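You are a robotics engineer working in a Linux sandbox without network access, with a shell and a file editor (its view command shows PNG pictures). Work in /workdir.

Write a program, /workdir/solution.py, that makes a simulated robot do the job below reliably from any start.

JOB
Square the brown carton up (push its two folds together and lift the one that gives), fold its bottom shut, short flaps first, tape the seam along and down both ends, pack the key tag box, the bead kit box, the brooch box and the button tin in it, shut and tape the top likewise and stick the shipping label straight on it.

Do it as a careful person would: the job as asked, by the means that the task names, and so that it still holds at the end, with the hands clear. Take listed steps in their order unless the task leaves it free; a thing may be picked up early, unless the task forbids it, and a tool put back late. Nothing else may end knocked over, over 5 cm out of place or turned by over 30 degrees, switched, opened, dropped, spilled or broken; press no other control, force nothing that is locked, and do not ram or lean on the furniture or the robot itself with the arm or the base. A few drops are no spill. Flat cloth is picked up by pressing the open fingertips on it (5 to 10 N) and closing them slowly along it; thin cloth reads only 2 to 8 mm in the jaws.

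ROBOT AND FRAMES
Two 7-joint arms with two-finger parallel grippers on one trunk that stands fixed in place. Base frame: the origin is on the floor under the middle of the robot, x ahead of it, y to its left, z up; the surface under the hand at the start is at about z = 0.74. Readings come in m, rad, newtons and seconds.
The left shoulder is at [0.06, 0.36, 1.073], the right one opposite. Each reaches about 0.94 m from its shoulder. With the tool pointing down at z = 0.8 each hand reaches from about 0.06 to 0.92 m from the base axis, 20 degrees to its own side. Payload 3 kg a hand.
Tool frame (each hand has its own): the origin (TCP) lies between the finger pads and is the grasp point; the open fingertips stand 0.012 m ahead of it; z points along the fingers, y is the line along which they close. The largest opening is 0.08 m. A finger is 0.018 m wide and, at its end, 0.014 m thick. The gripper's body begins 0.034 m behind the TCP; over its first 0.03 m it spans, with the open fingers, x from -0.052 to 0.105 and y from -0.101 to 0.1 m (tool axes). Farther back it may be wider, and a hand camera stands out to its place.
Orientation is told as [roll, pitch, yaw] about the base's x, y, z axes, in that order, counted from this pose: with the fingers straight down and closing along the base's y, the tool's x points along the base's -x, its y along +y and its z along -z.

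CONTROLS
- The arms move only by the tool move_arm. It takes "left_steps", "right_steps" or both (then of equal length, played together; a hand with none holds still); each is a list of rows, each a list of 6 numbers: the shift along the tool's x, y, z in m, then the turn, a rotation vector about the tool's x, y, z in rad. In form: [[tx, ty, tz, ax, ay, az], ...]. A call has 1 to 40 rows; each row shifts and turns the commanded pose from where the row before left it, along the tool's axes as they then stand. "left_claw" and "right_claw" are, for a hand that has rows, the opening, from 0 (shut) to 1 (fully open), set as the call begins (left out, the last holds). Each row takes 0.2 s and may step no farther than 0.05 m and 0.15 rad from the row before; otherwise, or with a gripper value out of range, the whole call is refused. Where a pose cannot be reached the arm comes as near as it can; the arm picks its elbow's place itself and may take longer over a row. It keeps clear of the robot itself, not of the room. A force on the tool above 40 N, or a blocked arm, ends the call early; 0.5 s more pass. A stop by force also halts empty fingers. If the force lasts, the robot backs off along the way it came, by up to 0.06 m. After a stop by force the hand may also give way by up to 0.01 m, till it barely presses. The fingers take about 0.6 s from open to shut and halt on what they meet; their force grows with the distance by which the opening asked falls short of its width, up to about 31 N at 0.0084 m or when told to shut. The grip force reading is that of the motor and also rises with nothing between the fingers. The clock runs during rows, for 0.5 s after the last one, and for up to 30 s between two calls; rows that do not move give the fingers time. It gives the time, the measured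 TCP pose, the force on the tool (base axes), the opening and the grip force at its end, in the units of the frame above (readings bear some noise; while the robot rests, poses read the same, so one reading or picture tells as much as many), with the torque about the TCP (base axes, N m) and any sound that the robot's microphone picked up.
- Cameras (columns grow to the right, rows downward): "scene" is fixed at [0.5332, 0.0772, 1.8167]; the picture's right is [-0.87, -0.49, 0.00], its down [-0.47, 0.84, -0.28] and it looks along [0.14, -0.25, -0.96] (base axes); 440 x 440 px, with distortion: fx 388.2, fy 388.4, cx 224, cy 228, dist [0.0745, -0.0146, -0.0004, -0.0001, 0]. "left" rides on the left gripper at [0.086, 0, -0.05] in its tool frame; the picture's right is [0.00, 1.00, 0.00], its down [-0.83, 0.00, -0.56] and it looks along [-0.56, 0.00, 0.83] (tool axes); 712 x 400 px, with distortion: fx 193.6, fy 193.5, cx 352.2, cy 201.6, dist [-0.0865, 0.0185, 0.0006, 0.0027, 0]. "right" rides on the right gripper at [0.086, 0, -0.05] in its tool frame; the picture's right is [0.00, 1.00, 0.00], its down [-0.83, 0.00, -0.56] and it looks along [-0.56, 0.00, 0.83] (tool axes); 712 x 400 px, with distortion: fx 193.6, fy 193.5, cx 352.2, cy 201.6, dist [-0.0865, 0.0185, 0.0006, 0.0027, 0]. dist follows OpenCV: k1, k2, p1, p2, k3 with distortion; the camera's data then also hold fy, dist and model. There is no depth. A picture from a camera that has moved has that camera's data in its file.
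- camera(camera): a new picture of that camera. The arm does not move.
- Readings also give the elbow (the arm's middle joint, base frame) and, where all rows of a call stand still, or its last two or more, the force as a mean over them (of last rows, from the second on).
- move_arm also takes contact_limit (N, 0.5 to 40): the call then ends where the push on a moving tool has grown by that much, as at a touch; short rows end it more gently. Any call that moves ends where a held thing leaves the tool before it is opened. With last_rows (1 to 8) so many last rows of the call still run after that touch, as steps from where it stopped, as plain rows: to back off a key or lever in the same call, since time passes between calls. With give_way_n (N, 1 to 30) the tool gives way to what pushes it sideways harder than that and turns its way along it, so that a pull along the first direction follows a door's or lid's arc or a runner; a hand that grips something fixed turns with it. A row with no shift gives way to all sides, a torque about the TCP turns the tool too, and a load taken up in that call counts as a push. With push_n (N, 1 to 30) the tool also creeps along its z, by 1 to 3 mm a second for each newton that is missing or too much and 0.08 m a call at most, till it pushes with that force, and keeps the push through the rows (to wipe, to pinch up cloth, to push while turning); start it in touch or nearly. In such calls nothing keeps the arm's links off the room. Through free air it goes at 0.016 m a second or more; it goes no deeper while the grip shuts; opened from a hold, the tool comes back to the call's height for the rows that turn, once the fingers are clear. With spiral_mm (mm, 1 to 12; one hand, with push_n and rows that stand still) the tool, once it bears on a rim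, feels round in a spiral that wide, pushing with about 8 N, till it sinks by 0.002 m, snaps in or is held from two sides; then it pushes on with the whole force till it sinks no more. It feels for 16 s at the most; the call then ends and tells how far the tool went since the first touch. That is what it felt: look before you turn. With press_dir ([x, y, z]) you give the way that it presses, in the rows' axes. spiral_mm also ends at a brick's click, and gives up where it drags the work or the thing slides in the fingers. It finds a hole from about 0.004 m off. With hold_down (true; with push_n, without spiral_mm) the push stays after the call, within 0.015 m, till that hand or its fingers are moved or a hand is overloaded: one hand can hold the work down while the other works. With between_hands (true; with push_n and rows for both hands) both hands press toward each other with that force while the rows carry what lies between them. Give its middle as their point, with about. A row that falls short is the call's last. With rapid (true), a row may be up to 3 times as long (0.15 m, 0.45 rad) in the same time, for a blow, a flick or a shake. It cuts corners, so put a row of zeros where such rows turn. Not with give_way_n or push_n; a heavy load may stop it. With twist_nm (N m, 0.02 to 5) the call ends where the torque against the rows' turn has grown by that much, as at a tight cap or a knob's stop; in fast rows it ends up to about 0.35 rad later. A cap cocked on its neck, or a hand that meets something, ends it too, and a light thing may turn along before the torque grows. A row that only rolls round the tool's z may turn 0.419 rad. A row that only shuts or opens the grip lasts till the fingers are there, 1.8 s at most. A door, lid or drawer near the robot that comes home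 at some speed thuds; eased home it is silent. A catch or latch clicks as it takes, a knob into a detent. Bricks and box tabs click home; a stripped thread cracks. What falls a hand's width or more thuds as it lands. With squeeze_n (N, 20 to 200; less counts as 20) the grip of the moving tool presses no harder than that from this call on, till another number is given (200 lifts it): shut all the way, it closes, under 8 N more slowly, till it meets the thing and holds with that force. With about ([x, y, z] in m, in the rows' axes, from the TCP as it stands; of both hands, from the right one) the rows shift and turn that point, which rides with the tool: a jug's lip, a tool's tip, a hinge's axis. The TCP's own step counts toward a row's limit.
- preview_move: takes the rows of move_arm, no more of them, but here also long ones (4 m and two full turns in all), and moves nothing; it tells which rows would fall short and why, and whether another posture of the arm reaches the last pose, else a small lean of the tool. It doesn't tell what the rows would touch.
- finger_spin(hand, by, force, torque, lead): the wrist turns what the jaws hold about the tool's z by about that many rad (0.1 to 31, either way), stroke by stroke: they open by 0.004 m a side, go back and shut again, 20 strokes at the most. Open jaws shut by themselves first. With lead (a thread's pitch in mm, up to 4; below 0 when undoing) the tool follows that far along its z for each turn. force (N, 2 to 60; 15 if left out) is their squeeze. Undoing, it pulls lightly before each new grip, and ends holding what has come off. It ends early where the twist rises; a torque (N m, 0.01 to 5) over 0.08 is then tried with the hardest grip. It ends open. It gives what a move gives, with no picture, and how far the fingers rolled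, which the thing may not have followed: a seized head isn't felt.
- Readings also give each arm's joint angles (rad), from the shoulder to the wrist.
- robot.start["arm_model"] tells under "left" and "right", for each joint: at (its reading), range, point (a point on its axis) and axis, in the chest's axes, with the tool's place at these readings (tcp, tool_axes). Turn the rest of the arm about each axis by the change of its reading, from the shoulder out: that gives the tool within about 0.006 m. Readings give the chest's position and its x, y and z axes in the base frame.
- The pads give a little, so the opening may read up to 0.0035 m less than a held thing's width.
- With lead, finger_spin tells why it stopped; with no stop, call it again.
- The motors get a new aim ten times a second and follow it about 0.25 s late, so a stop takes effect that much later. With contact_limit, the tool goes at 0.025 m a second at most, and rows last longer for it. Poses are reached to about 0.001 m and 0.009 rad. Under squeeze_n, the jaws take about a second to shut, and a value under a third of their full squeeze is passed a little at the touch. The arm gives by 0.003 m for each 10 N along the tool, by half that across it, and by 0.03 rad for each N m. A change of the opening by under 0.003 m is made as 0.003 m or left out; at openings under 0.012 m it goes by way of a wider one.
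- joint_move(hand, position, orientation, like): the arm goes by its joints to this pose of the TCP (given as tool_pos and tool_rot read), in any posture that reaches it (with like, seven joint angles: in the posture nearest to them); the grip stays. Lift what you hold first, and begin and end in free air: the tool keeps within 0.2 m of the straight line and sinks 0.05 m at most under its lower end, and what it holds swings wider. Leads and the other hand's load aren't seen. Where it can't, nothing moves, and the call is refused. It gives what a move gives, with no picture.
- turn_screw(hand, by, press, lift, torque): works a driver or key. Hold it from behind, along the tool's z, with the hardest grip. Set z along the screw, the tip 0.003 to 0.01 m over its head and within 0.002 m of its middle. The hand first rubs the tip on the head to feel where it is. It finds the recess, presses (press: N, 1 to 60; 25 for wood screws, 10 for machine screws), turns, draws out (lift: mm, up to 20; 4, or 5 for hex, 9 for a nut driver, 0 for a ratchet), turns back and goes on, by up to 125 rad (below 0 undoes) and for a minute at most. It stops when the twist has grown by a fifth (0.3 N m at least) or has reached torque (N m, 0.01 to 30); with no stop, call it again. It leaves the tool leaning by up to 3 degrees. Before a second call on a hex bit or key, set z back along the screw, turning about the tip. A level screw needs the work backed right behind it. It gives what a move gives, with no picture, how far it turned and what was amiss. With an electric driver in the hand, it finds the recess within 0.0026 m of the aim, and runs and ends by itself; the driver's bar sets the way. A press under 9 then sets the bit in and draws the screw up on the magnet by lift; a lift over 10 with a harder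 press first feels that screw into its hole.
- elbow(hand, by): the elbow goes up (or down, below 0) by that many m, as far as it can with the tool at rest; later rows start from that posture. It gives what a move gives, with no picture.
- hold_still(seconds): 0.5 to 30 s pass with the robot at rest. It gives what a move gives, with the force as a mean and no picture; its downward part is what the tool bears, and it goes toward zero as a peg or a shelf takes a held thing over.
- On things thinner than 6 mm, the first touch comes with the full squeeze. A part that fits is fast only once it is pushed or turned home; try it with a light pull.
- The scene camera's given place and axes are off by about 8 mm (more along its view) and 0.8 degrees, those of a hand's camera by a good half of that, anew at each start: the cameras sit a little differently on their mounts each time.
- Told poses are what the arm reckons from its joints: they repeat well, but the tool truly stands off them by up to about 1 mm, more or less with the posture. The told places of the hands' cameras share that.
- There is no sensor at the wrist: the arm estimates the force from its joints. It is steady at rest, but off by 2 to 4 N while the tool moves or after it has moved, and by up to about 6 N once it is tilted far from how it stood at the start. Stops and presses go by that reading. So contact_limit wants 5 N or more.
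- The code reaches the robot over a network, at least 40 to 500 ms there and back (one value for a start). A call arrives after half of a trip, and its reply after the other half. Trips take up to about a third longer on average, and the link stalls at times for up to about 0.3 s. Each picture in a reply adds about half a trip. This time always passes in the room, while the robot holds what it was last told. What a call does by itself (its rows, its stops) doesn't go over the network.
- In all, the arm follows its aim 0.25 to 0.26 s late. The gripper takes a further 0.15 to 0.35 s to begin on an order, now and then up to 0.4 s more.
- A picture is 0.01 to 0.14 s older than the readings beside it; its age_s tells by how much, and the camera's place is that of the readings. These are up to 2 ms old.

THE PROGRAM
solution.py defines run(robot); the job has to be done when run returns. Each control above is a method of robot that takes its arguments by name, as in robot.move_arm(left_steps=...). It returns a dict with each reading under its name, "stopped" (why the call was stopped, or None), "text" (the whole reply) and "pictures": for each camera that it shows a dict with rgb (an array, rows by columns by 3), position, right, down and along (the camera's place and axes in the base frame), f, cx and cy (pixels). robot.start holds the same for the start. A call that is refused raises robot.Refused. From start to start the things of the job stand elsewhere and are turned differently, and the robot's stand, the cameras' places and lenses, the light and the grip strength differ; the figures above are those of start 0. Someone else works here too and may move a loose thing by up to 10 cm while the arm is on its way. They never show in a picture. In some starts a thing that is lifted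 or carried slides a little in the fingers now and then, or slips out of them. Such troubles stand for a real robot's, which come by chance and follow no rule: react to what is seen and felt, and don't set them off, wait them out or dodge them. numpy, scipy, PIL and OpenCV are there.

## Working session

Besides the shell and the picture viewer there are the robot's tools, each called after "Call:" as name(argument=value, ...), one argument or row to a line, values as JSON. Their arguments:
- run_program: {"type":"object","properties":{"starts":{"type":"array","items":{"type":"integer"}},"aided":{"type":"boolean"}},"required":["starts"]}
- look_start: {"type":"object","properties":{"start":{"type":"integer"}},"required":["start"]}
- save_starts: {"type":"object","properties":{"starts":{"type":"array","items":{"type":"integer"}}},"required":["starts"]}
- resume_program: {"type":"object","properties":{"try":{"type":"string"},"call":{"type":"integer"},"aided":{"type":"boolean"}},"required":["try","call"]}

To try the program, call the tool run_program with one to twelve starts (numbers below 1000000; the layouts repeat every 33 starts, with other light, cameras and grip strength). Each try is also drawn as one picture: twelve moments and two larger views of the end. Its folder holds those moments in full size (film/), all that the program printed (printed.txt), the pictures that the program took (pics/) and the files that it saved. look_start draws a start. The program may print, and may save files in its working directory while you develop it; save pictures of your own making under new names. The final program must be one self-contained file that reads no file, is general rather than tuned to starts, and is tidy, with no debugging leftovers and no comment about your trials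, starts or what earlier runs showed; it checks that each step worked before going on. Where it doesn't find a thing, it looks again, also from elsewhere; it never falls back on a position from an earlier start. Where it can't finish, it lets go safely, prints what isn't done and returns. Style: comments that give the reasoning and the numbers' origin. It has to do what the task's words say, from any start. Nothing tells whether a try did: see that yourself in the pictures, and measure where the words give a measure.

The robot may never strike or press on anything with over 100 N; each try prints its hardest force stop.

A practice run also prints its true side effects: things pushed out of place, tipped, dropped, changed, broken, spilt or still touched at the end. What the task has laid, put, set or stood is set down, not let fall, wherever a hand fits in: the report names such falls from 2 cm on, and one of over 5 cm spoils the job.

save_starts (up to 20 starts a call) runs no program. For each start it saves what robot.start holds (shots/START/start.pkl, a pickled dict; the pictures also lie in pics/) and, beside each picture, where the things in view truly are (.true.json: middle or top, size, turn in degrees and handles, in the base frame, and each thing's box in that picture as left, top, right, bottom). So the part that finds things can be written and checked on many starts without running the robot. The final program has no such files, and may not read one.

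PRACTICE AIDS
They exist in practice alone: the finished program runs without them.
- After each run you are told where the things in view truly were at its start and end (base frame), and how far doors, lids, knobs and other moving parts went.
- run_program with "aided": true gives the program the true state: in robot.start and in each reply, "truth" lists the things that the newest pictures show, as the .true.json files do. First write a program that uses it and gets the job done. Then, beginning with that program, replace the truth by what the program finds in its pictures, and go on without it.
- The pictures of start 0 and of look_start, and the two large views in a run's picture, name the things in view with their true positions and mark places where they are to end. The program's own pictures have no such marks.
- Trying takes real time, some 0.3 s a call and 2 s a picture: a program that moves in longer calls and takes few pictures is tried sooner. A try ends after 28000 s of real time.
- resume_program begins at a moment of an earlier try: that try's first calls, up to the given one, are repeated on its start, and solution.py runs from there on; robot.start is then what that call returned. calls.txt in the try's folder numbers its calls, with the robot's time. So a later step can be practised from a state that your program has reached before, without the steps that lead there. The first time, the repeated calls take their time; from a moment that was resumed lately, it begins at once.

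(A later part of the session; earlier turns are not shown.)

View /workdir/tmp/a.png

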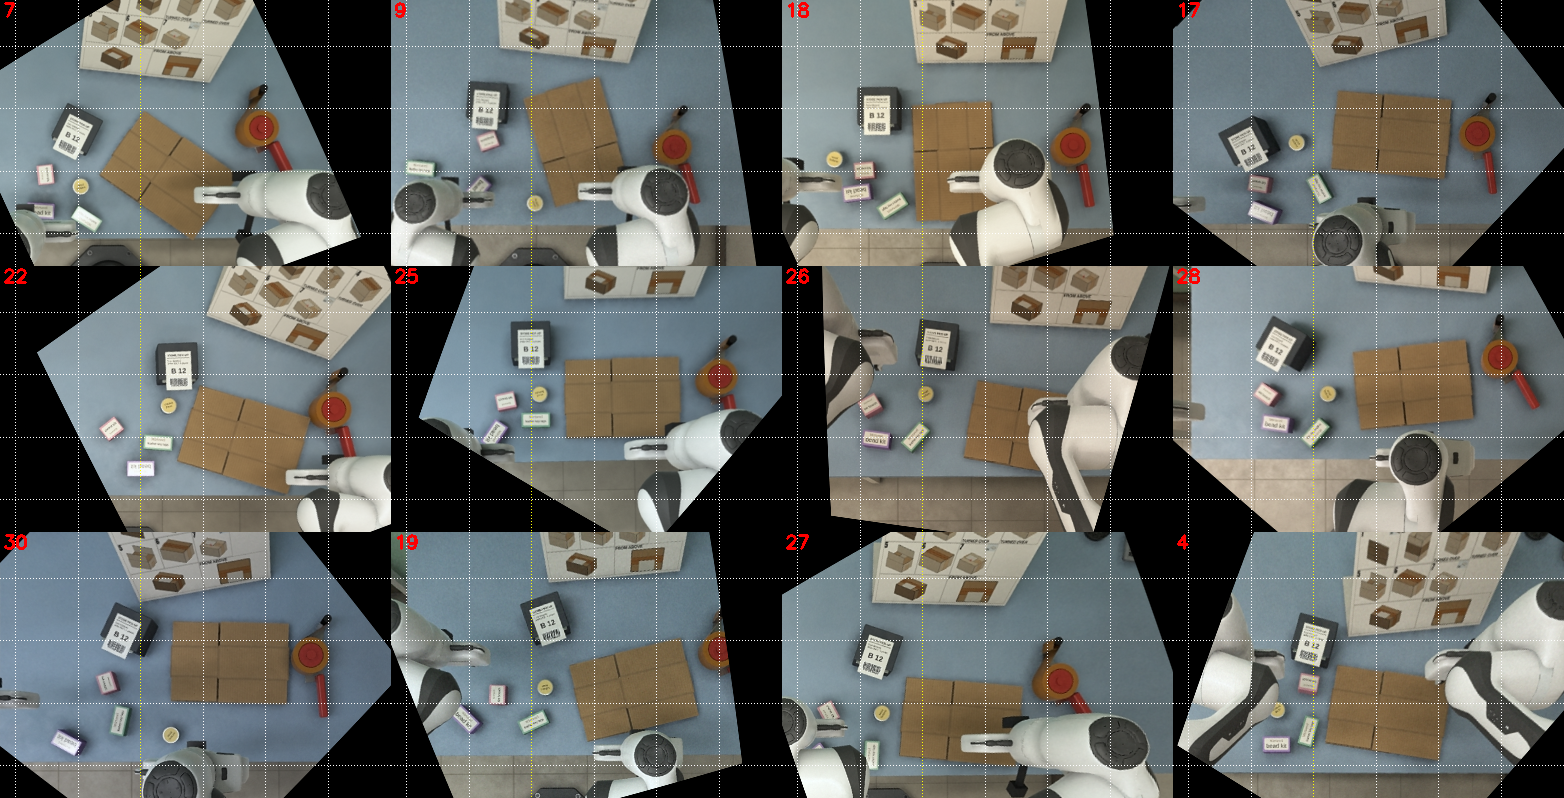

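```bash
cd /workdir && ls -la . dev && cat dev/core.py && cat dev/plan.py
```

```text
.:
total 132
drwxr-xr-x  8 agent agent 4096 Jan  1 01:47 .
drwxr-xr-x 22 root  root  4096 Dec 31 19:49 ..
drwxr-xr-x  2 agent agent 4096 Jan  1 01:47 dev
-rw-r--r--  1 agent agent  813 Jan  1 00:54 k1.py
-rw-r--r--  1 agent agent  666 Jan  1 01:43 k10.py
-rw-r--r--  1 agent agent 1658 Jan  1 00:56 k2.py
-rw-r--r--  1 agent agent  208 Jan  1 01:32 k3.py
-rw-r--r--  1 agent agent 2564 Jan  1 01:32 k4.py
-rw-r--r--  1 agent agent  475 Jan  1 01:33 k5.py
-rw-r--r--  1 agent agent  668 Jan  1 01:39 k6.py
-rw-r--r--  1 agent agent  231 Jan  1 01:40 k7.py
-rw-r--r--  1 agent agent  440 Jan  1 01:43 k8.py
-rw-r--r--  1 agent agent  996 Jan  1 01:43 k9.py
-rw-r--r--  1 agent agent  630 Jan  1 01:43 kk.py
-rw-r--r--  1 agent agent 2076 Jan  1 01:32 kt.py
-rwxr-xr-x  1 agent agent   59 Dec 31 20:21 last.sh
-rw-r--r--  1 agent agent  921 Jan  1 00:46 lay.py
-rwxr-xr-x  1 agent agent  165 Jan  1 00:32 lg.sh
-rw-r--r--  1 agent agent  490 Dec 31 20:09 mont.py
drwxr-xr-x  2 agent agent 4096 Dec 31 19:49 pics
-rw-r--r--  1 agent agent  667 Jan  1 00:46 plans.py
drwxr-xr-x 43 agent agent 4096 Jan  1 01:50 runs
drwxr-xr-x 35 agent agent 4096 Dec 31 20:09 shots
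-rw-r--r--  1 agent agent 9527 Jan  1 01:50 solution.py
drwxr-xr-x  3 agent agent 4096 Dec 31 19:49 start0
-rw-r--r--  1 agent agent  355 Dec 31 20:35 t1.py
-rw-r--r--  1 agent agent  746 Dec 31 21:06 t2.py
-rw-r--r--  1 agent agent  291 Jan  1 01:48 t3.py
-rw-r--r--  1 agent agent  915 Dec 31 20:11 tab.py
drwxr-xr-x  2 agent agent 4096 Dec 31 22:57 tmp
-rw-r--r--  1 agent agent  749 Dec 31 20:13 v.py

dev:
total 144
drwxr-xr-x 2 agent agent 4096 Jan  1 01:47 .
drwxr-xr-x 8 agent agent 4096 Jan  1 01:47 ..
-rw-r--r-- 1 agent agent 1593 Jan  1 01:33 aik.py
-rw-r--r-- 1 agent agent 1285 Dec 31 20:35 cam.py
-rw-r--r-- 1 agent agent 9151 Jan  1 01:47 core.py
-rw-r--r-- 1 agent agent  888 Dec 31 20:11 e1.py
-rw-r--r-- 1 agent agent 1054 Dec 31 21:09 e10.py
-rw-r--r-- 1 agent agent 1799 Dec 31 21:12 e11.py
-rw-r--r-- 1 agent agent 1106 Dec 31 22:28 e12.py
-rw-r--r-- 1 agent agent 1096 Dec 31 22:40 e13.py
-rw-r--r-- 1 agent agent  587 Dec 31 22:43 e14.py
-rw-r--r-- 1 agent agent 1320 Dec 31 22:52 e15.py
-rw-r--r-- 1 agent agent 1913 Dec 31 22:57 e16.py
-rw-r--r-- 1 agent agent 1289 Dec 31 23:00 e17.py
-rw-r--r-- 1 agent agent  544 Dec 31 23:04 e18.py
-rw-r--r-- 1 agent agent 1472 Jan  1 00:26 e19.py
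-rw-r--r-- 1 agent agent 2162 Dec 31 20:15 e2.py
-rw-r--r-- 1 agent agent  943 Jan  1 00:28 e20.py
-rw-r--r-- 1 agent agent 1085 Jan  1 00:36 e21.py
-rw-r--r-- 1 agent agent  756 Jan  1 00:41 e22.py
-rw-r--r-- 1 agent agent  496 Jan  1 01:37 e23.py
-rw-r--r-- 1 agent agent 1188 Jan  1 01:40 e24.py
-rw-r--r-- 1 agent agent  376 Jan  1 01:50 e25.py
-rw-r--r-- 1 agent agent  618 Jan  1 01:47 e26.py
-rw-r--r-- 1 agent agent 1675 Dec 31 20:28 e3.py
-rw-r--r-- 1 agent agent 1370 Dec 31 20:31 e4.py
-rw-r--r-- 1 agent agent 1961 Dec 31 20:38 e5.py
-rw-r--r-- 1 agent agent  807 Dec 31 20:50 e6.py
-rw-r--r-- 1 agent agent 1793 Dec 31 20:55 e7.py
-rw-r--r-- 1 agent agent  854 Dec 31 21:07 e8.py
-rw-r--r-- 1 agent agent 2444 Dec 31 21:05 e9.py
-rw-r--r-- 1 agent agent 1327 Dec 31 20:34 kin.py
-rw-r--r-- 1 agent agent 1902 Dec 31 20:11 lib0.py
-rw-r--r-- 1 agent agent 3286 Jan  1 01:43 plan.py
import numpy as np, cv2, pickle, json
from scipy.spatial.transform import Rotation as Rot
from PIL import Image
HANDS=('left','right')
R0=np.diag([-1.,1.,-1.])
UP=np.array([0.,0.,1.])
TABLE=0.74
def vec(*v): return np.array(v,float)
def unit(v): return np.asarray(v,float)/np.linalg.norm(v)
def turn(axis,deg): return Rot.from_rotvec(unit(axis)*np.radians(deg)).as_matrix()
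def Rx(a): return turn((1,0,0),a)
def Ry(a): return turn((0,1,0),a)
def Rz(a): return turn((0,0,1),a)
def sind(a): return np.sin(np.radians(a))
def cosd(a): return np.cos(np.radians(a))
def pose(p=(0,0,0),R=np.eye(3)):
    T=np.eye(4); T[:3,:3]=R; T[:3,3]=p; return T
def inv(T): return pose(-T[:3,:3].T@T[:3,3],T[:3,:3].T)
def at(T,p): return np.asarray(p,float)@T[:3,:3].T+T[:3,3]
def shifted(T,d): return pose(T[:3,3]+d,T[:3,:3])
def axes(z,x):
    z=unit(z); x=unit(np.asarray(x,float)-np.dot(x,z)*z); return np.column_stack([x,np.cross(z,x),z])
def tip_pose(point,R,tip): return pose(np.asarray(point)-R@np.asarray(tip,float),R)
def about(point,axis,deg):
    R=turn(axis,deg); return pose(point-R@point,R)
def angle_between(A,B): return np.degrees(Rot.from_matrix(A[:3,:3].T@B[:3,:3]).magnitude())
def blend(A,B,s):
    rv=Rot.from_matrix(A[:3,:3].T@B[:3,:3]).as_rotvec()
    return pose(A[:3,3]+s*(B[:3,3]-A[:3,3]),A[:3,:3]@Rot.from_rotvec(rv*s).as_matrix())
LOG=open('log.txt','w')
def log(*a):
    print(*[np.round(x,4).tolist() if isinstance(x,(np.ndarray,float)) else x for x in a],file=LOG); LOG.flush()
class Arms:
    def __init__(s,robot):
        s.robot=robot; s.now=robot.start; s.aim={h:s.measured(h) for h in HANDS}; s.calls=0; s.truth={}; s.strict=True
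        s.note(robot.start)
    def note(s,r):
        for t in r.get('truth') or []: s.truth[t['name'].replace('brown carton ','')]=t
    def measured(s,h):
        return pose(s.now[h+'_tool_pos'],Rot.from_euler('xyz',s.now[h+'_tool_rot']).as_matrix()@R0)
    def force(s,h): return np.array(s.now[h+'_contact_force'])
    def width(s,h): return s.now[h+'_width']
    def joints(s,h): return np.array(s.now[h+'_joint angles'])
    def move(s,left=None,right=None,step=0.035,spin=6.5,claw={},dwell=0,**kw):
        paths={h:([p] if isinstance(p,np.ndarray) else list(p)) for h,p in zip(HANDS,(left,right)) if p is not None}
        dense={h:[s.aim[h]] for h in paths}
        for k in range(len(next(iter(paths.values())))):
            n=1
            for h in paths:
                A,B=dense[h][-1],paths[h][k]
                n=max(n,int(np.ceil(np.linalg.norm(A[:3,3]-B[:3,3])/step-1e-6)),int(np.ceil(angle_between(A,B)/spin-1e-6)))
            for h in paths:
                A=dense[h][-1]; dense[h]+=[blend(A,paths[h][k],(i+1)/n) for i in range(n)]
        for h in dense: dense[h]+=[dense[h][-1]]*dwell
        N=len(next(iter(dense.values())))-1
        for i in range(0,N,40):
            args=dict(kw)
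            for h,d in dense.items():
                rows=[]
                for A,B in zip(d[i:i+40],d[i+1:i+41]):
                    D=inv(A)@B; rows.append([float(x) for x in (*D[:3,3],*Rot.from_matrix(D[:3,:3]).as_rotvec())])
                args[h+'_steps']=rows
                if h in claw and i==0: args[h+'_claw']=float(np.clip(claw[h]/0.08,0,1))
            s.now=s.robot.move_arm(**args); s.calls+=1
            for h,d in dense.items():
                M=s.measured(h); E=d[min(i+40,N)]
                off=np.linalg.norm(M[:3,3]-E[:3,3])>0.006+np.linalg.norm(s.force(h))/1500 or angle_between(M,E)>3.5
                if off and not s.now['stopped']:
                    s.now['stopped']='short'; log('   !! SHORT',h,s.joints(h),M[:3,3],E[:3,3],angle_between(M,E))
                    if s.strict: raise RuntimeError('short')
                s.aim[h]=M if s.now['stopped'] else E
            if s.now['stopped']: break
        extra=[l for l in s.now['text'].split('\n') if not l.startswith(('time_s','left','right','chest','stops so far'))]
        for h in dense:
            M=s.measured(h)
            log('#%d t%.0f'%(s.calls,s.now['time_s']),h[0].upper(),M[:3,3],'err',np.round((M[:3,3]-dense[h][-1][:3,3])*1000,1),'%.1f'%angle_between(M,dense[h][-1]),'F',s.force(h),'T',s.now[h+'_torque'],'w',s.width(h),s.now[h+'_gripper_force'])
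        if extra: log('   >>',' | '.join(extra)[:300])
        if s.strict and s.now['stopped'] and 'contact_limit' not in kw: raise RuntimeError('stopped')
        return s.now['stopped']
    def jump(s,h,T,like=None):
        kw={} if like is None else {'like':[float(x) for x in like]}
        s.now=s.robot.joint_move(hand=h,position=[float(x) for x in T[:3,3]],orientation=[float(x) for x in Rot.from_matrix(T[:3,:3]@R0).as_euler('xyz')],**kw); s.calls+=1
        s.aim[h]=T; M=s.measured(h)
        log('#%d t%.0f jump'%(s.calls,s.now['time_s']),h,M[:3,3],'err',np.round((M[:3,3]-T[:3,3])*1000,1),'%.1f'%angle_between(M,T),s.joints(h),s.now['stopped'])
    def grip(s,h,w,**kw): return s.move(**{h:s.aim[h]},claw={h:w},**kw)
    def wait(s,t): s.now=s.robot.hold_still(seconds=t); s.calls+=1
    def look(s,c):
        r=s.robot.camera(camera=c); s.calls+=1; s.note(r); s.fresh=[t['name'].replace('brown carton ','') for t in r.get('truth') or []]
        return r['pictures'][c]
    def tell(s,c='scene',tag=''):
        s.look(c); T=s.truth
        out=[]
        for n in s.fresh:
            t=T[n]
            if 'now' in t: out.append('%s=%.0f'%(''.join(w[:2] for w in n.split()[:2]),t['now']))
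        for n in ('brown carton','red tape gun'):
            if n in s.fresh: out.append('%s %s yaw %s tilt %s'%(n,T[n]['centre'],T[n]['yaw'],T[n]['tilt']))
        log('  TRUTH#%d'%s.calls,tag,' '.join(sorted(out)))
LEN,WID,HGT,FLAP,CARD=0.22,0.15,0.101,0.075,0.0035
def side_hand(B,s,along,tilt,gap,z=0.0,cam=1):
    # s=+1: hand on the box's +y wall
    zt=vec(0,-s*cosd(tilt),-sind(tilt)); xt=cam*vec(0,-s*sind(tilt),cosd(tilt))
    e=1 if tilt>0 else -1
    return B@tip_pose(vec(along,s*(WID/2+CARD+gap),z+0.009*e),axes(zt,xt),(0.009*e*cam,0,0.012))
def flap_grip(B,s,th,splay=0,along=0,back=0):
    d=vec(0,s*sind(splay),cosd(splay))
    hinge=vec(s*WID/2*cosd(th)+along,s*(WID/2*sind(th)+CARD/2),HGT/2)
    return B@pose(hinge+(0.055+back)*d,axes(-d,(-1,0,0)))
def pairs(P): return dict(left=[p[0] for p in P],right=[p[1] for p in P])
def true_box(b):
    """upright box frame (x along long walls, away from the robot) and shear angle, from the truth"""
    T=b.truth; f=np.array(T['brown carton']['centre']); k=np.array(T['back wall']['centre'])
    u=np.array(T['back wall']['pivot'])-k; u[2]=0; u=unit(u)*np.sign(u[0])
    v=np.cross(UP,u); d=f-k
    if d@v<0: d=-d
    c=(f+k)/2
    return pose(c,np.column_stack([u,v,UP])),np.degrees(np.arctan2(d@v-CARD,d@u))

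def wall_hands(B,th,gap,u=0.05,tilt=22,z=0.0):
    d=vec(cosd(th),sind(th)-1,0)*WID/2
    return side_hand(B@pose(d),1,u,tilt,gap,z),side_hand(B@pose(-d),-1,-u,tilt,gap,z)
def short_push(B,e,phi,r=0.045,lean=15,y=0.0):
    """right hand, shut, closing along x, camera to +y; pushes the short flap at the end e*x to phi"""
    d=vec(-e*sind(phi),0,cosd(phi)); n=vec(e*cosd(phi),0,sind(phi))
    p=vec(e*LEN/2,y,HGT/2-CARD)+r*d+n*CARD/2
    R=axes(vec(0,sind(lean),-cosd(lean)),(0,1,0))
    side=e*0.014*np.clip((90-phi)/5,-1,1)
    return B@tip_pose(p+vec(side,0,0),R,(-0.009,0,0.012))
def long_push(B,s,phi,r=0.04,tilt=40,x=0.0):
    d=vec(0,-s*sind(phi),cosd(phi)); n=vec(0,s*cosd(phi),sind(phi))
    p=vec(x,s*WID/2,HGT/2)+r*d+n*CARD
    R=axes(vec(0,-s*cosd(tilt),-sind(tilt)),(0,0,1))
    return B@tip_pose(p,R,(0.009*np.clip((tilt-phi)/5,-1,1),0,0.012))
def edge_push(B,e,phi,press=0.004,lean=20,y=0.008):
    """fingertip on the top edge of the short flap"""
    d=vec(-e*sind(phi),0,cosd(phi)); n=vec(e*cosd(phi),0,sind(phi))
    p=vec(e*(LEN/2+CARD/2),y,HGT/2-CARD)+(FLAP+0.001-press)*d+n*CARD/2*min(1,phi/10)
    R=axes(vec(0,sind(lean),-cosd(lean)),(0,1,0))
    return B@tip_pose(p,R,(-0.009,0,0.012))
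def fix_posture(b,h):
    q=b.joints(h)
    if abs(q[0])>1.6 or abs(q[2])>1.6:
        q[0]-=np.pi*np.sign(q[0]); q[2]-=np.pi*np.sign(q[2]); q[1]=-q[1]
        b.jump(h,b.aim[h],like=q)
GUN_GRIP=pose((-0.05,-0.0165,0),axes((sind(23),0,-cosd(23)),(-1,0,0))); ROLLER=vec(0.141,-0.050,0); RR=0.012
def gun_at(B,x,z,lean,y=0.0):
    """hand pose for the roller's axis at (x, z) of the box frame"""
    a=vec(sind(lean),0,-cosd(lean)); s=vec(cosd(lean),0,sind(lean))
    return B@tip_pose(vec(x,y,z),np.column_stack([a,s,np.cross(a,s)]),ROLLER)@GUN_GRIP
TOP=HGT/2+CARD; END=LEN/2+CARD
def hold_both(B,x,z,lean=40,yaw=-20):
    R=Rz(yaw)@axes(vec(sind(lean),0,-cosd(lean)),(0,0,1))
    return B@tip_pose(vec(x,0,TOP+z),R,(-0.009,0,0.012))
def hold_side(B,x,z,y=0.058,tilt=35):
    return B@tip_pose(vec(x,y,TOP+z),axes(vec(0,-cosd(tilt),-sind(tilt)),(0,0,1)),(-0.009,0,0.012))
CAM=pose((0.086,0,-0.05),np.column_stack([(0,1,0),(-0.829,0,-0.559),(-0.559,0,0.829)]))
def eye(place,target,top):
    """hand pose with the camera at place, looking at target; top: where the tool's +x side leans"""
    z=unit(np.asarray(target)-place); d=-unit(np.asarray(top,float)-np.dot(top,z)*z)
    return pose(place,np.column_stack([np.cross(d,z),d,z]))@inv(CAM)
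Q_LO=vec(-2.862,-1.728,-2.862,0.105,-2.862,-0.576,-3.648); Q_HI=vec(2.862,1.728,2.862,3.037,2.862,3.124,2.077)
SHOULDER={'left':vec(0.06,0.36,1.073),'right':vec(0.06,-0.36,1.073)}
MIRROR={'left':vec(-1,1,-1,1,-1,1,-1),'right':np.ones(7)}
LINKS=np.array([(0,0,0),(0,0,0),(0,0,0.316),(0.0825,0,0),(-0.0825,0,0.384),(0,0,0),(-0.088,0,0.107)])
def spin_about(k,a):
    i,j=(k+1)%3,(k+2)%3
    R=np.zeros(np.shape(a)+(3,3)); R[...,k,k]=1; R[...,i,i]=R[...,j,j]=np.cos(a); R[...,j,i]=np.sin(a); R[...,i,j]=-np.sin(a); return R
def chain(h,Q):
    R=np.eye(3)[None]; p=np.tile(SHOULDER[h],(len(Q),1)); P=[]; A=[]
    for i in range(7):
        k=1 if i%2 else 2
        p=p+R@LINKS[i]; R=R@spin_about(k,Q[:,i]*MIRROR[h][i]); P.append(p); A.append(R[:,:,k]*MIRROR[h][i])
    return R,p+R[:,:,2]*0.1,np.stack(P,1),np.stack(A,1)
def postures(h,T,n=48):
    q7=np.tile(np.linspace(Q_LO[6],Q_HI[6],n),2); branch=np.repeat([1.,-1.],n)
    R6=T[:3,:3]@spin_about(2,-q7*MIRROR[h][6]); d=SHOULDER[h]-T[:3,3]+R6@vec(-0.088,0,0.207)
    l1,l2=np.hypot(0.316,0.0825),np.hypot(0.384,0.0825)
    with np.errstate(invalid='ignore'):
        q4=np.pi-np.arccos((l1*l1+l2*l2-(d*d).sum(1))/(2*l1*l2))+np.arctan2(0.0825,0.316)+np.arctan2(0.0825,0.384)
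        v4=spin_about(1,-q4)@vec(-0.0825,0,-0.316)-LINKS[4]
        v6=np.einsum('nji,nj->ni',R6,d)
        q6=np.arctan2(-v6[:,0],v6[:,2])+branch*np.arccos(v4[:,2]/np.hypot(v6[:,0],v6[:,2]))
    q6=(q6+1.8)%(2*np.pi)-1.8
    u=np.einsum('nij,nj->ni',spin_about(1,q6),v6)
    q5=(np.arctan2(v4[:,1],v4[:,0])-np.arctan2(u[:,1],u[:,0])+np.pi)%(2*np.pi)-np.pi
    z=R6@spin_about(1,-q6)@spin_about(2,-q5)@spin_about(1,-q4)
    Q=np.vstack([np.c_[np.arctan2(s*z[:,1,2],s*z[:,0,2]),s*np.arccos(np.clip(z[:,2,2],-1,1)),np.arctan2(s*z[:,2,1],-s*z[:,2,0]),q4,q5,q6,q7*MIRROR[h][6]] for s in (1,-1)])*MIRROR[h]
    return Q[np.isfinite(Q).all(1)]
def freedom(h,Q,P):
    m=np.minimum(Q-Q_LO,Q_HI-Q); m[:,3]=np.minimum(m[:,3],Q[:,3]-0.6)
    E,W=P[:,3],P[:,4]
    return np.c_[m,5*(np.hypot(E[:,0],E[:,1])-0.2),5*(E[:,2]-0.88),5*(W[:,2]-0.82),5*(np.hypot(W[:,0],W[:,1])-0.25)]
def densify(path,step=0.02,spin=4):
    out=[path[0]]
    for A,B in zip(path,path[1:]):
        n=max(1,int(np.ceil(max(np.linalg.norm(A[:3,3]-B[:3,3])/step,angle_between(A,B)/spin))))
        out+=[blend(A,B,(i+1)/n) for i in range(n)]
    return out
def rehearse(h,Q,path,trace=None):
    Q=np.array(Q,float).reshape(-1,7); worst=np.full(len(Q),9.)
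    for T in densify(path):
        before=Q
        for _ in range(2):
            R,p,P,A=chain(h,Q); D=T[:3,:3]@R.transpose(0,2,1)
            e=np.c_[T[:3,3]-p,0.15*(D[:,2,1]-D[:,1,2]),0.15*(D[:,0,2]-D[:,2,0]),0.15*(D[:,1,0]-D[:,0,1])]
            J=np.concatenate([np.cross(A,p[:,None]-P),0.3*A],2)
            Q=Q+(J@np.linalg.solve(J.transpose(0,2,1)@J+2.5e-5*np.eye(6),e[...,None]))[...,0]
        F=np.c_[freedom(h,Q,P),2*(0.5-np.abs(Q-before).max(1)),1-250*np.linalg.norm(e,axis=1)]
        worst=np.minimum(worst,F.min(1))
        if trace is not None: trace.append((Q[0],P[0],F[0],T))
    return worst,Q
def best_posture(h,path):
    Q=postures(h,path[0])
    if not len(Q): return -9,None
    Q=Q[freedom(h,Q,chain(h,Q)[2]).min(1)>-0.1]
    if not len(Q): return -8,None
    w,_=rehearse(h,Q,path); return w.max(),Q[w.argmax()]
```

```bash
cd /workdir && cat dev/cam.py tab.py plans.py v.py last.sh lg.sh kt.py kk.py; python3 tab.py
```

```text
class View:
    def __init__(s,pic):
        s.rgb=np.asarray(pic['rgb']); s.p=np.array(pic['position'],float)
        u,_,v=np.linalg.svd(np.array([pic['right'],pic['down'],pic['along']],float)); s.R=u@v
        s.K=np.array([[pic['f'],0,pic['cx']],[0,pic.get('fy',pic['f']),pic['cy']],[0,0,1.]])
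        s.dist=np.array(pic.get('dist',np.zeros(5)),float)
    def project(s,P):
        q=(np.asarray(P,float)-s.p)@s.R.T
        z=np.where(q[...,2]>1e-3,q[...,2],np.nan)
        x,y=q[...,0]/z,q[...,1]/z; r2=x*x+y*y; k1,k2,p1,p2,k3=s.dist
        g=1+r2*(k1+r2*(k2+r2*k3))
        u=x*g+2*p1*x*y+p2*(r2+2*x*x); v=y*g+p1*(r2+2*y*y)+2*p2*x*y
        return np.stack([s.K[0,0]*u+s.K[0,2],s.K[1,1]*v+s.K[1,2]],-1)
    def rays(s,px):
        px=np.asarray(px,float).reshape(-1,1,2)
        n=cv2.undistortPointsIter(px,s.K,s.dist,None,None,(cv2.TERM_CRITERIA_COUNT,30,0)).reshape(-1,2)
        return np.c_[n,np.ones(len(n))]@s.R
    def on_level(s,px,z):
        d=s.rays(px); return s.p+d*((z-s.p[2])/d[:,2])[:,None]
    def plan(s,T,xr,yr,res):
        X,Y=np.meshgrid(np.arange(xr[0],xr[1],res),np.arange(yr[0],yr[1],res))
        uv=np.nan_to_num(s.project(at(T,np.stack([X,Y,0*X],-1))),nan=-9).astype(np.float32)
        return cv2.remap(s.rgb,uv[...,0],uv[...,1],cv2.INTER_LINEAR)
import json,pickle
names=set()
for i in range(33):
    T={}
    for c in ('scene','left','right'):
        for t in json.load(open(f'shots/{i}/pics/000_{c}.true.json'))['things']:
            T[t['name']]=t
    names|=set(T)
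    def f(n):
        t=T.get(n)
        if not t: return '-'
        c=t.get('centre',t.get('top'))
        return '%.3f %.3f %4d'%(c[0],c[1],t.get('yaw',0))
    print(i,'C',f('brown carton'),T.get('brown carton',{}).get('foot_top_z'),T.get('brown carton left wall',{}).get('now'),'|L',f('shipping label'),'|K',f('key tag box'),'|B',f('bead kit box'),'|Br',f('brooch box'),'|T',f('button tin'))
print(names)
for i in range(0,33,3):
    s=pickle.load(open(f'shots/{i}/start.pkl','rb'))
    print(i,s['chest position'],s['left_tool_pos'],s['right_tool_pos'],s['pictures']['scene']['position'],s['pictures']['left']['f'],s['pictures']['left']['rgb'].shape,s['arm_model']['left']['point'][0])
exec(open('/workdir/kt.py').read())
import sys
ks=list(map(int,sys.argv[1:])); ims=[]
for k in ks:
    v=loadview(f'shots/{k}/pics/000_scene.png')
    T=pose((0,0,TABLE),Rz(-90))  # picture right = -y, up = +x
    im=v.plan(T,(-0.45,0.8),(0.3,1.15),0.0032)[::-1].copy()
    H,W=im.shape[:2]
    for x in (0.4,0.6,0.8,1.0):
        r=int(H-1-(x-0.3)/0.0032); im[r,::3]=255
    for y in (-0.6,-0.4,-0.2,0,0.2,0.4):
        c=int((-y+0.45)/0.0032); im[::3,c]=255 if y else (255,255,0)
    cv2.putText(im,str(k),(3,16),0,0.6,(255,0,0),2); ims.append(im)
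while len(ims)%4: ims.append(ims[0]*0)
save('a.png',np.vstack([np.hstack(ims[i:i+4]) for i in range(0,len(ims),4)]))
import sys, numpy as np
from PIL import Image, ImageDraw
# usage: v.py out cols scale file[:x0,y0,x1,y1][:r180] ...
out,cols,scale=sys.argv[1],int(sys.argv[2]),float(sys.argv[3])
ims=[]
for f in sys.argv[4:]:
    p=f.split(':'); im=Image.open(p[0]).convert('RGB')
    for q in p[1:]:
        if q[0]=='r': im=im.rotate(int(q[1:]),expand=True)
        else: im=im.crop(tuple(map(int,q.split(','))))
    im=im.resize((int(im.width*scale),int(im.height*scale)),Image.LANCZOS)
    ImageDraw.Draw(im).text((3,3),p[0].split('/')[-1],fill='yellow')
    ims.append(im)
w=max(i.width for i in ims);h=max(i.height for i in ims)
o=Image.new('RGB',(w*cols,h*((len(ims)+cols-1)//cols)))
for k,i in enumerate(ims): o.paste(i,(w*(k%cols),h*(k//cols)))
o.save(out)
#!/bin/bash
R=$(ls -dt /workdir/runs/* | head -1); echo $R
#!/bin/bash
R=$(/workdir/last.sh); echo $R; sed -E 's/brown carton/C/; s/red tape gun/G/; s/ err \[[^]]*\] [0-9.]+//; s/, /,/g' $R/log.txt | cut -c1-${1:-200}; date
import os; os.chdir('/workdir/tmp')
exec(open('/workdir/dev/core.py').read()); exec(open('/workdir/dev/kin.py').read())
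S=pickle.load(open('/workdir/shots/1/start.pkl','rb'))
CH={h:Chain(S['arm_model'][h]) for h in HANDS}
np.set_printoptions(precision=3,suppress=True,linewidth=160)
def track(h,path,q=None,show=1,name=''):
    c=CH[h]; q=c.q0 if q is None else q
    T=c.fk(q)[0]; worst=0; mm=9
    for k,B in enumerate(path):
        n=max(1,int(max(np.linalg.norm(B[:3,3]-T[:3,3])/0.04,angle_between(T,B)/10)))
        for i in range(n):
            q,e=c.ik(blend(T,B,(i+1)/n),q,iters=14)
            worst=max(worst,e); mm=min(mm,c.margin(q).min())
        q,e=c.ik(B,q,iters=30); T=B
        if show:
            M,P,Ax=c.fk(q); print(name,h,k,q,'err %.3f'%e,'margin %.2f j%d'%(c.margin(q).min(),c.margin(q).argmin()+1),'elbow',P[3],'wrist',P[4])
    return q,worst,mm
exec(open('/workdir/dev/cam.py').read())
def loadview(f):
    f=f if f.startswith('/') else '/workdir/'+f
    d=json.load(open(f.replace('.png','.json'))); d['rgb']=np.array(Image.open(f).convert('RGB')); return View(d)
def grid(im,xr,yr,res,st=0.02,flip=True):
    im=im.copy()
    if flip: im=np.ascontiguousarray(im[::-1])
    H=im.shape[0]; o=im.copy()
    for x in np.arange(np.ceil(xr[0]/st)*st,xr[1],st):
        u=int(round((x-xr[0])/res)); cv2.line(o,(u,0),(u,H),(255,255,255),1); cv2.putText(im,'%d'%round(x*1000),(u+2,10),0,0.33,(255,255,0),1)
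    for y in np.arange(np.ceil(yr[0]/st)*st,yr[1],st):
        v=int(round((y-yr[0])/res)); v=H-1-v if flip else v; cv2.line(o,(0,v),(im.shape[1],v),(255,255,255),1); cv2.putText(im,'%d'%round(y*1000),(2,v-2),0,0.33,(255,255,0),1)
    return cv2.addWeighted(im,0.8,o,0.2,0)
def save(name,im): Image.fromarray(im).save('/workdir/tmp/'+name)
def best(h,T,n=12,seed=0):
    c=CH[h]; rng=np.random.default_rng(seed); out=[]
    for i in range(n):
        q0=c.q0 if i==0 else np.clip(c.q0+rng.normal(0,0.9,7),c.lo,c.hi)
        q,e=c.ik(T,q0,iters=70)
        if e<1e-3: out.append((c.margin(q).min(),q))
    out.sort(key=lambda x:-x[0]); return out
import os; os.chdir('/workdir/tmp')
exec(open('/workdir/dev/core.py').read()); exec(open('/workdir/dev/plan.py').read())
np.set_printoptions(precision=2,suppress=True,linewidth=170)
def gun_pose(B,x,z,lean,G,y=0.0):
    a=vec(sind(lean),0,-cosd(lean)); s=vec(cosd(lean),0,sind(lean))
    return B@tip_pose(vec(x,y,z),np.column_stack([a,s,np.cross(a,s)]),ROLLER)@G
def grasp(t,cam,a=-0.042): return pose((a,-0.0165,0),axes((sind(t),0,-cosd(t)),(cam,0,0)))
def show(h,q,path,every=4):
    tr=[]; rehearse(h,q,path,tr)
    for q,P,F,T in tr[::every]+tr[-1:]: print(q,'E',P[3],'W',P[4],'tcp',T[:3,3],'%.2f@%d'%(F.min(),F.argmin()+1))
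0 C 0.649 -0.188  -71 [0.74, 0.743] 2.0 |L 0.886 0.009  -65 |K 0.736 0.196   87 |B 0.615 -0.005   81 |Br 0.767 0.011  -52 |T 0.624 0.091   59
1 C 0.634 -0.112  -68 [0.74, 0.743] 2.0 |L 0.860 0.084  -86 |K 0.692 0.117   17 |B 0.558 0.233   63 |Br 0.580 0.118 -141 |T 0.818 0.276  -49
2 C 0.661 -0.155  -60 [0.74, 0.743] 2.0 |L 0.852 0.069 -110 |K 0.599 0.080  -76 |B 0.647 0.270   99 |Br 0.834 0.202   87 |T 0.717 0.073 -156
3 C 0.631 -0.115 -113 [0.74, 0.743] 2.0 |L 0.782 0.137 -100 |K 0.579 0.136  -80 |B 0.465 0.003  -80 |Br 0.550 0.260 -169 |T 0.681 0.151  155
4 C 0.578 -0.154  -99 [0.74, 0.743] 2.0 |L 0.746 0.017 -105 |K 0.502 0.026  -16 |B 0.460 0.125  -90 |Br 0.652 0.025   80 |T 0.568 0.123  123
5 C 0.660 -0.056  -68 [0.74, 0.743] 2.0 |L 0.882 0.167 -104 |K 0.610 0.170  -15 |B 0.768 0.143   32 |Br 0.655 0.369   38 |T 0.668 0.250    3
6 C 0.589 -0.212  -79 [0.74, 0.743] 2.0 |L 0.805 0.056  -75 |K 0.690 -0.015   26 |B 0.508 0.109  -82 |Br 0.595 0.210   49 |T 0.521 -0.004  141
7 C - None 2.0 |L 0.689 0.215 -117 |K 0.441 0.171   57 |B 0.469 0.315  -94 |Br 0.581 0.299    6 |T 0.543 0.189  -79
8 C 0.568 -0.082  -78 [0.74, 0.743] 2.0 |L 0.762 0.050  -62 |K 0.420 0.081   98 |B 0.473 0.211  -25 |Br 0.612 0.276  -90 |T 0.563 0.095  -68
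9 C 0.622 -0.173   17 [0.74, 0.743] 2.0 |L 0.781 0.131  -94 |K 0.607 0.346  -96 |B 0.540 0.166  138 |Br 0.694 0.132  110 |T 0.498 -0.017   19
10 C 0.594 -0.226  -67 [0.74, 0.743] 2.0 |L 0.814 0.008  -76 |K 0.576 -0.011  161 |B 0.530 0.211  -56 |Br 0.671 0.087  -18 |T 0.679 -0.012  -99
11 C 0.632 -0.051  -92 [0.74, 0.743] 2.0 |L 0.700 0.172 -106 |K 0.444 0.015  122 |B 0.550 0.157  -25 |Br 0.577 0.270  -11 |T 0.428 0.228  -70
12 C 0.653 -0.021  -71 [0.74, 0.743] 2.0 |L 0.849 0.174 -122 |K 0.553 0.148 -172 |B 0.560 0.263  106 |Br 0.636 0.378  -22 |T 0.652 0.150  110
13 C 0.625 -0.175  -90 [0.74, 0.743] 2.0 |L 0.760 0.040  -90 |K 0.713 0.140   -6 |B 0.518 -0.006   67 |Br 0.457 0.146   78 |T 0.597 0.182  148
14 C 0.646 -0.165 -107 [0.74, 0.743] 2.0 |L 0.775 0.070  -53 |K 0.534 0.022    6 |B 0.543 0.127  -76 |Br 0.668 0.098   91 |T 0.660 0.017   -1
15 C 0.623 -0.202  -93 [0.74, 0.743] 2.0 |L 0.835 0.037 -117 |K 0.573 0.063   80 |B 0.567 0.178   12 |Br 0.735 0.208  -22 |T 0.725 0.060   59
16 C 0.652 -0.139 -104 [0.74, 0.743] 2.0 |L 0.816 0.067  -58 |K 0.551 0.067  151 |B 0.658 0.201 -176 |Br 0.695 0.092  142 |T 0.543 0.277   33
17 C 0.719 -0.185  -95 [0.74, 0.743] 2.0 |L 0.657 0.158  -63 |K 0.540 -0.035   29 |B 0.464 0.138   68 |Br 0.554 0.152   80 |T 0.684 0.034 -147
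18 C - None 2.0 |L 0.760 0.140  -90 |K 0.496 0.105  123 |B 0.536 0.214   97 |Br 0.605 0.191   95 |T 0.641 0.284 -106
19 C 0.616 -0.253  -77 [0.74, 0.743] 2.0 |L 0.820 -0.062  -71 |K 0.531 -0.008  -65 |B 0.541 0.203 -135 |Br 0.617 0.103   -2 |T 0.640 -0.046  -79
20 C 0.625 -0.125  -90 [0.74, 0.743] 2.0 |L 0.760 0.090  -90 |K 0.530 0.239  -70 |B 0.520 0.145    5 |Br 0.638 0.029  -48 |T 0.477 0.045 -124
21 C 0.707 -0.031 -102 [0.74, 0.743] 2.0 |L 0.875 0.167  -75 |K 0.560 0.020 -102 |B 0.631 0.213 -175 |Br 0.744 0.255 -164 |T 0.744 0.151  -95
22 C 0.625 -0.259 -107 [0.74, 0.743] 2.0 |L 0.803 -0.114  -88 |K 0.592 -0.057  -94 |B 0.511 -0.003   90 |Br 0.635 0.088  129 |T 0.708 -0.091  103
23 C 0.610 -0.097 -107 [0.74, 0.743] 2.0 |L 0.687 0.120  -74 |K 0.517 0.303   15 |B 0.518 0.179  -78 |Br 0.663 0.306   27 |T 0.591 0.084 -167
24 C 0.699 -0.113 -114 [0.74, 0.743] 2.0 |L 0.858 0.010  -71 |K 0.556 0.239 -166 |B 0.554 0.092   32 |Br 0.767 0.210  -55 |T 0.699 0.064 -104
25 C 0.725 -0.225  -90 [0.74, 0.743] 2.0 |L 0.860 -0.010  -90 |K 0.656 -0.020  -90 |B 0.612 0.111  145 |Br 0.717 0.073  101 |T 0.737 -0.034  102
26 C 0.638 -0.250 -100 [0.74, 0.743] 2.0 |L 0.845 -0.038  -98 |K 0.595 0.030  -42 |B 0.587 0.153  -98 |Br 0.695 0.173  -61 |T 0.730 -0.003  -63
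27 C 0.554 -0.038  -96 [0.74, 0.743] 2.0 |L 0.734 0.165 -109 |K 0.443 0.172   -3 |B 0.438 0.326 -143 |Br 0.577 0.305   28 |T 0.574 0.139  -33
28 C 0.755 -0.244  -84 [0.74, 0.743] 2.0 |L 0.855 0.085 -119 |K 0.609 -0.012  138 |B 0.638 0.109  -98 |Br 0.730 0.141 -125 |T 0.732 -0.053 -153
29 C 0.569 -0.147  -78 [0.74, 0.743] 2.0 |L 0.767 0.078  -96 |K 0.553 0.052   79 |B 0.555 0.177   98 |Br 0.638 0.228   52 |T 0.639 0.074   69
30 C 0.741 -0.207  -92 [0.74, 0.743] 2.0 |L 0.802 0.032 -115 |K 0.555 0.058  -12 |B 0.488 0.217   62 |Br 0.672 0.095 -162 |T 0.511 -0.102  -38
31 C 0.633 -0.201  -91 [0.74, 0.743] 2.0 |L 0.772 0.032 -118 |K 0.527 0.025  155 |B 0.646 -0.035 -170 |Br 0.589 0.158   76 |T 0.512 0.135 -170
32 C 0.594 -0.150  -72 [0.74, 0.743] 2.0 |L 0.768 0.139  -75 |K 0.519 0.068   71 |B 0.493 0.175  166 |Br 0.615 0.236  108 |T 0.652 0.079 -118
{'bead kit box', 'brown carton right wall', 'brown carton right bottom flap', 'brown carton front bottom flap', 'brown carton left bottom flap', 'brown carton left wall', 'button tin', 'brown carton front top flap', 'key tag box', 'brown carton inside', 'brown carton back wall', 'label feeder', 'brooch box', 'brown carton back top flap', 'brown carton left top flap', 'red tape gun', 'brown carton', 'shipping label', 'brown carton back bottom flap'}
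0 [0.0, 0.0, 1.0731] [0.6273, 0.1596, 1.0513] [0.5371, -0.2519, 1.0351] [0.5332 0.0772 1.8167] 193.6 (400, 712, 3) [0.06, 0.36, 0.0]
3 [0.0001, -0.0, 1.0729] [0.6446, 0.2406, 0.9757] [0.6351, -0.2312, 1.0192] [ 0.5127 -0.0545  1.7681] 193.6 (400, 712, 3) [0.06, 0.36, 0.0]
6 [0.0002, 0.0001, 1.0731] [0.5082, 0.0942, 0.9814] [0.5917, -0.3067, 1.0475] [0.4068 0.0109 1.7475] 193.6 (400, 712, 3) [0.06, 0.36, 0.0]
9 [0.0, -0.0, 1.0729] [0.5176, 0.1763, 0.98] [0.5382, -0.2174, 1.0583] [ 0.5461 -0.0418  1.8161] 193.6 (400, 712, 3) [0.06, 0.36, 0.0]
12 [0.0002, -0.0002, 1.073] [0.4725, 0.3544, 1.0768] [0.5724, -0.1561, 1.0697] [ 0.6027 -0.151   1.8168] 193.6 (400, 712, 3) [0.06, 0.36, 0.0]
15 [-0.0, -0.0001, 1.0732] [0.6464, 0.1974, 1.0712] [0.6039, -0.2323, 1.0746] [ 0.793  -0.7411  1.5433] 193.6 (400, 712, 3) [0.06, 0.36, 0.0]
18 [-0.0, 0.0, 1.0731] [0.5329, 0.2616, 0.9967] [0.5272, -0.181, 1.0402] [ 0.4518 -0.1024  1.7702] 193.6 (400, 712, 3) [0.06, 0.36, 0.0]
21 [0.0002, 0.0002, 1.0728] [0.6171, 0.2831, 1.0514] [0.5459, -0.1714, 1.0585] [0.6525 0.0752 1.7702] 193.6 (400, 712, 3) [0.06, 0.36, 0.0]
24 [0.0002, -0.0001, 1.0729] [0.6384, 0.2111, 1.0804] [0.5131, -0.2335, 1.0216] [ 0.6252 -0.3496  1.7137] 193.6 (400, 712, 3) [0.06, 0.36, 0.0]
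27 [0.0001, 0.0, 1.0729] [0.5139, 0.3721, 1.004] [0.4803, -0.0689, 1.0377] [0.4746 0.3088 1.7171] 193.6 (400, 712, 3) [0.06, 0.36, 0.0]
30 [0.0, -0.0001, 1.073] [0.5953, 0.2387, 0.9814] [0.4557, -0.2399, 1.0796] [ 0.5288 -0.3436  1.7783] 193.6 (400, 712, 3) [0.06, 0.36, 0.0]
```

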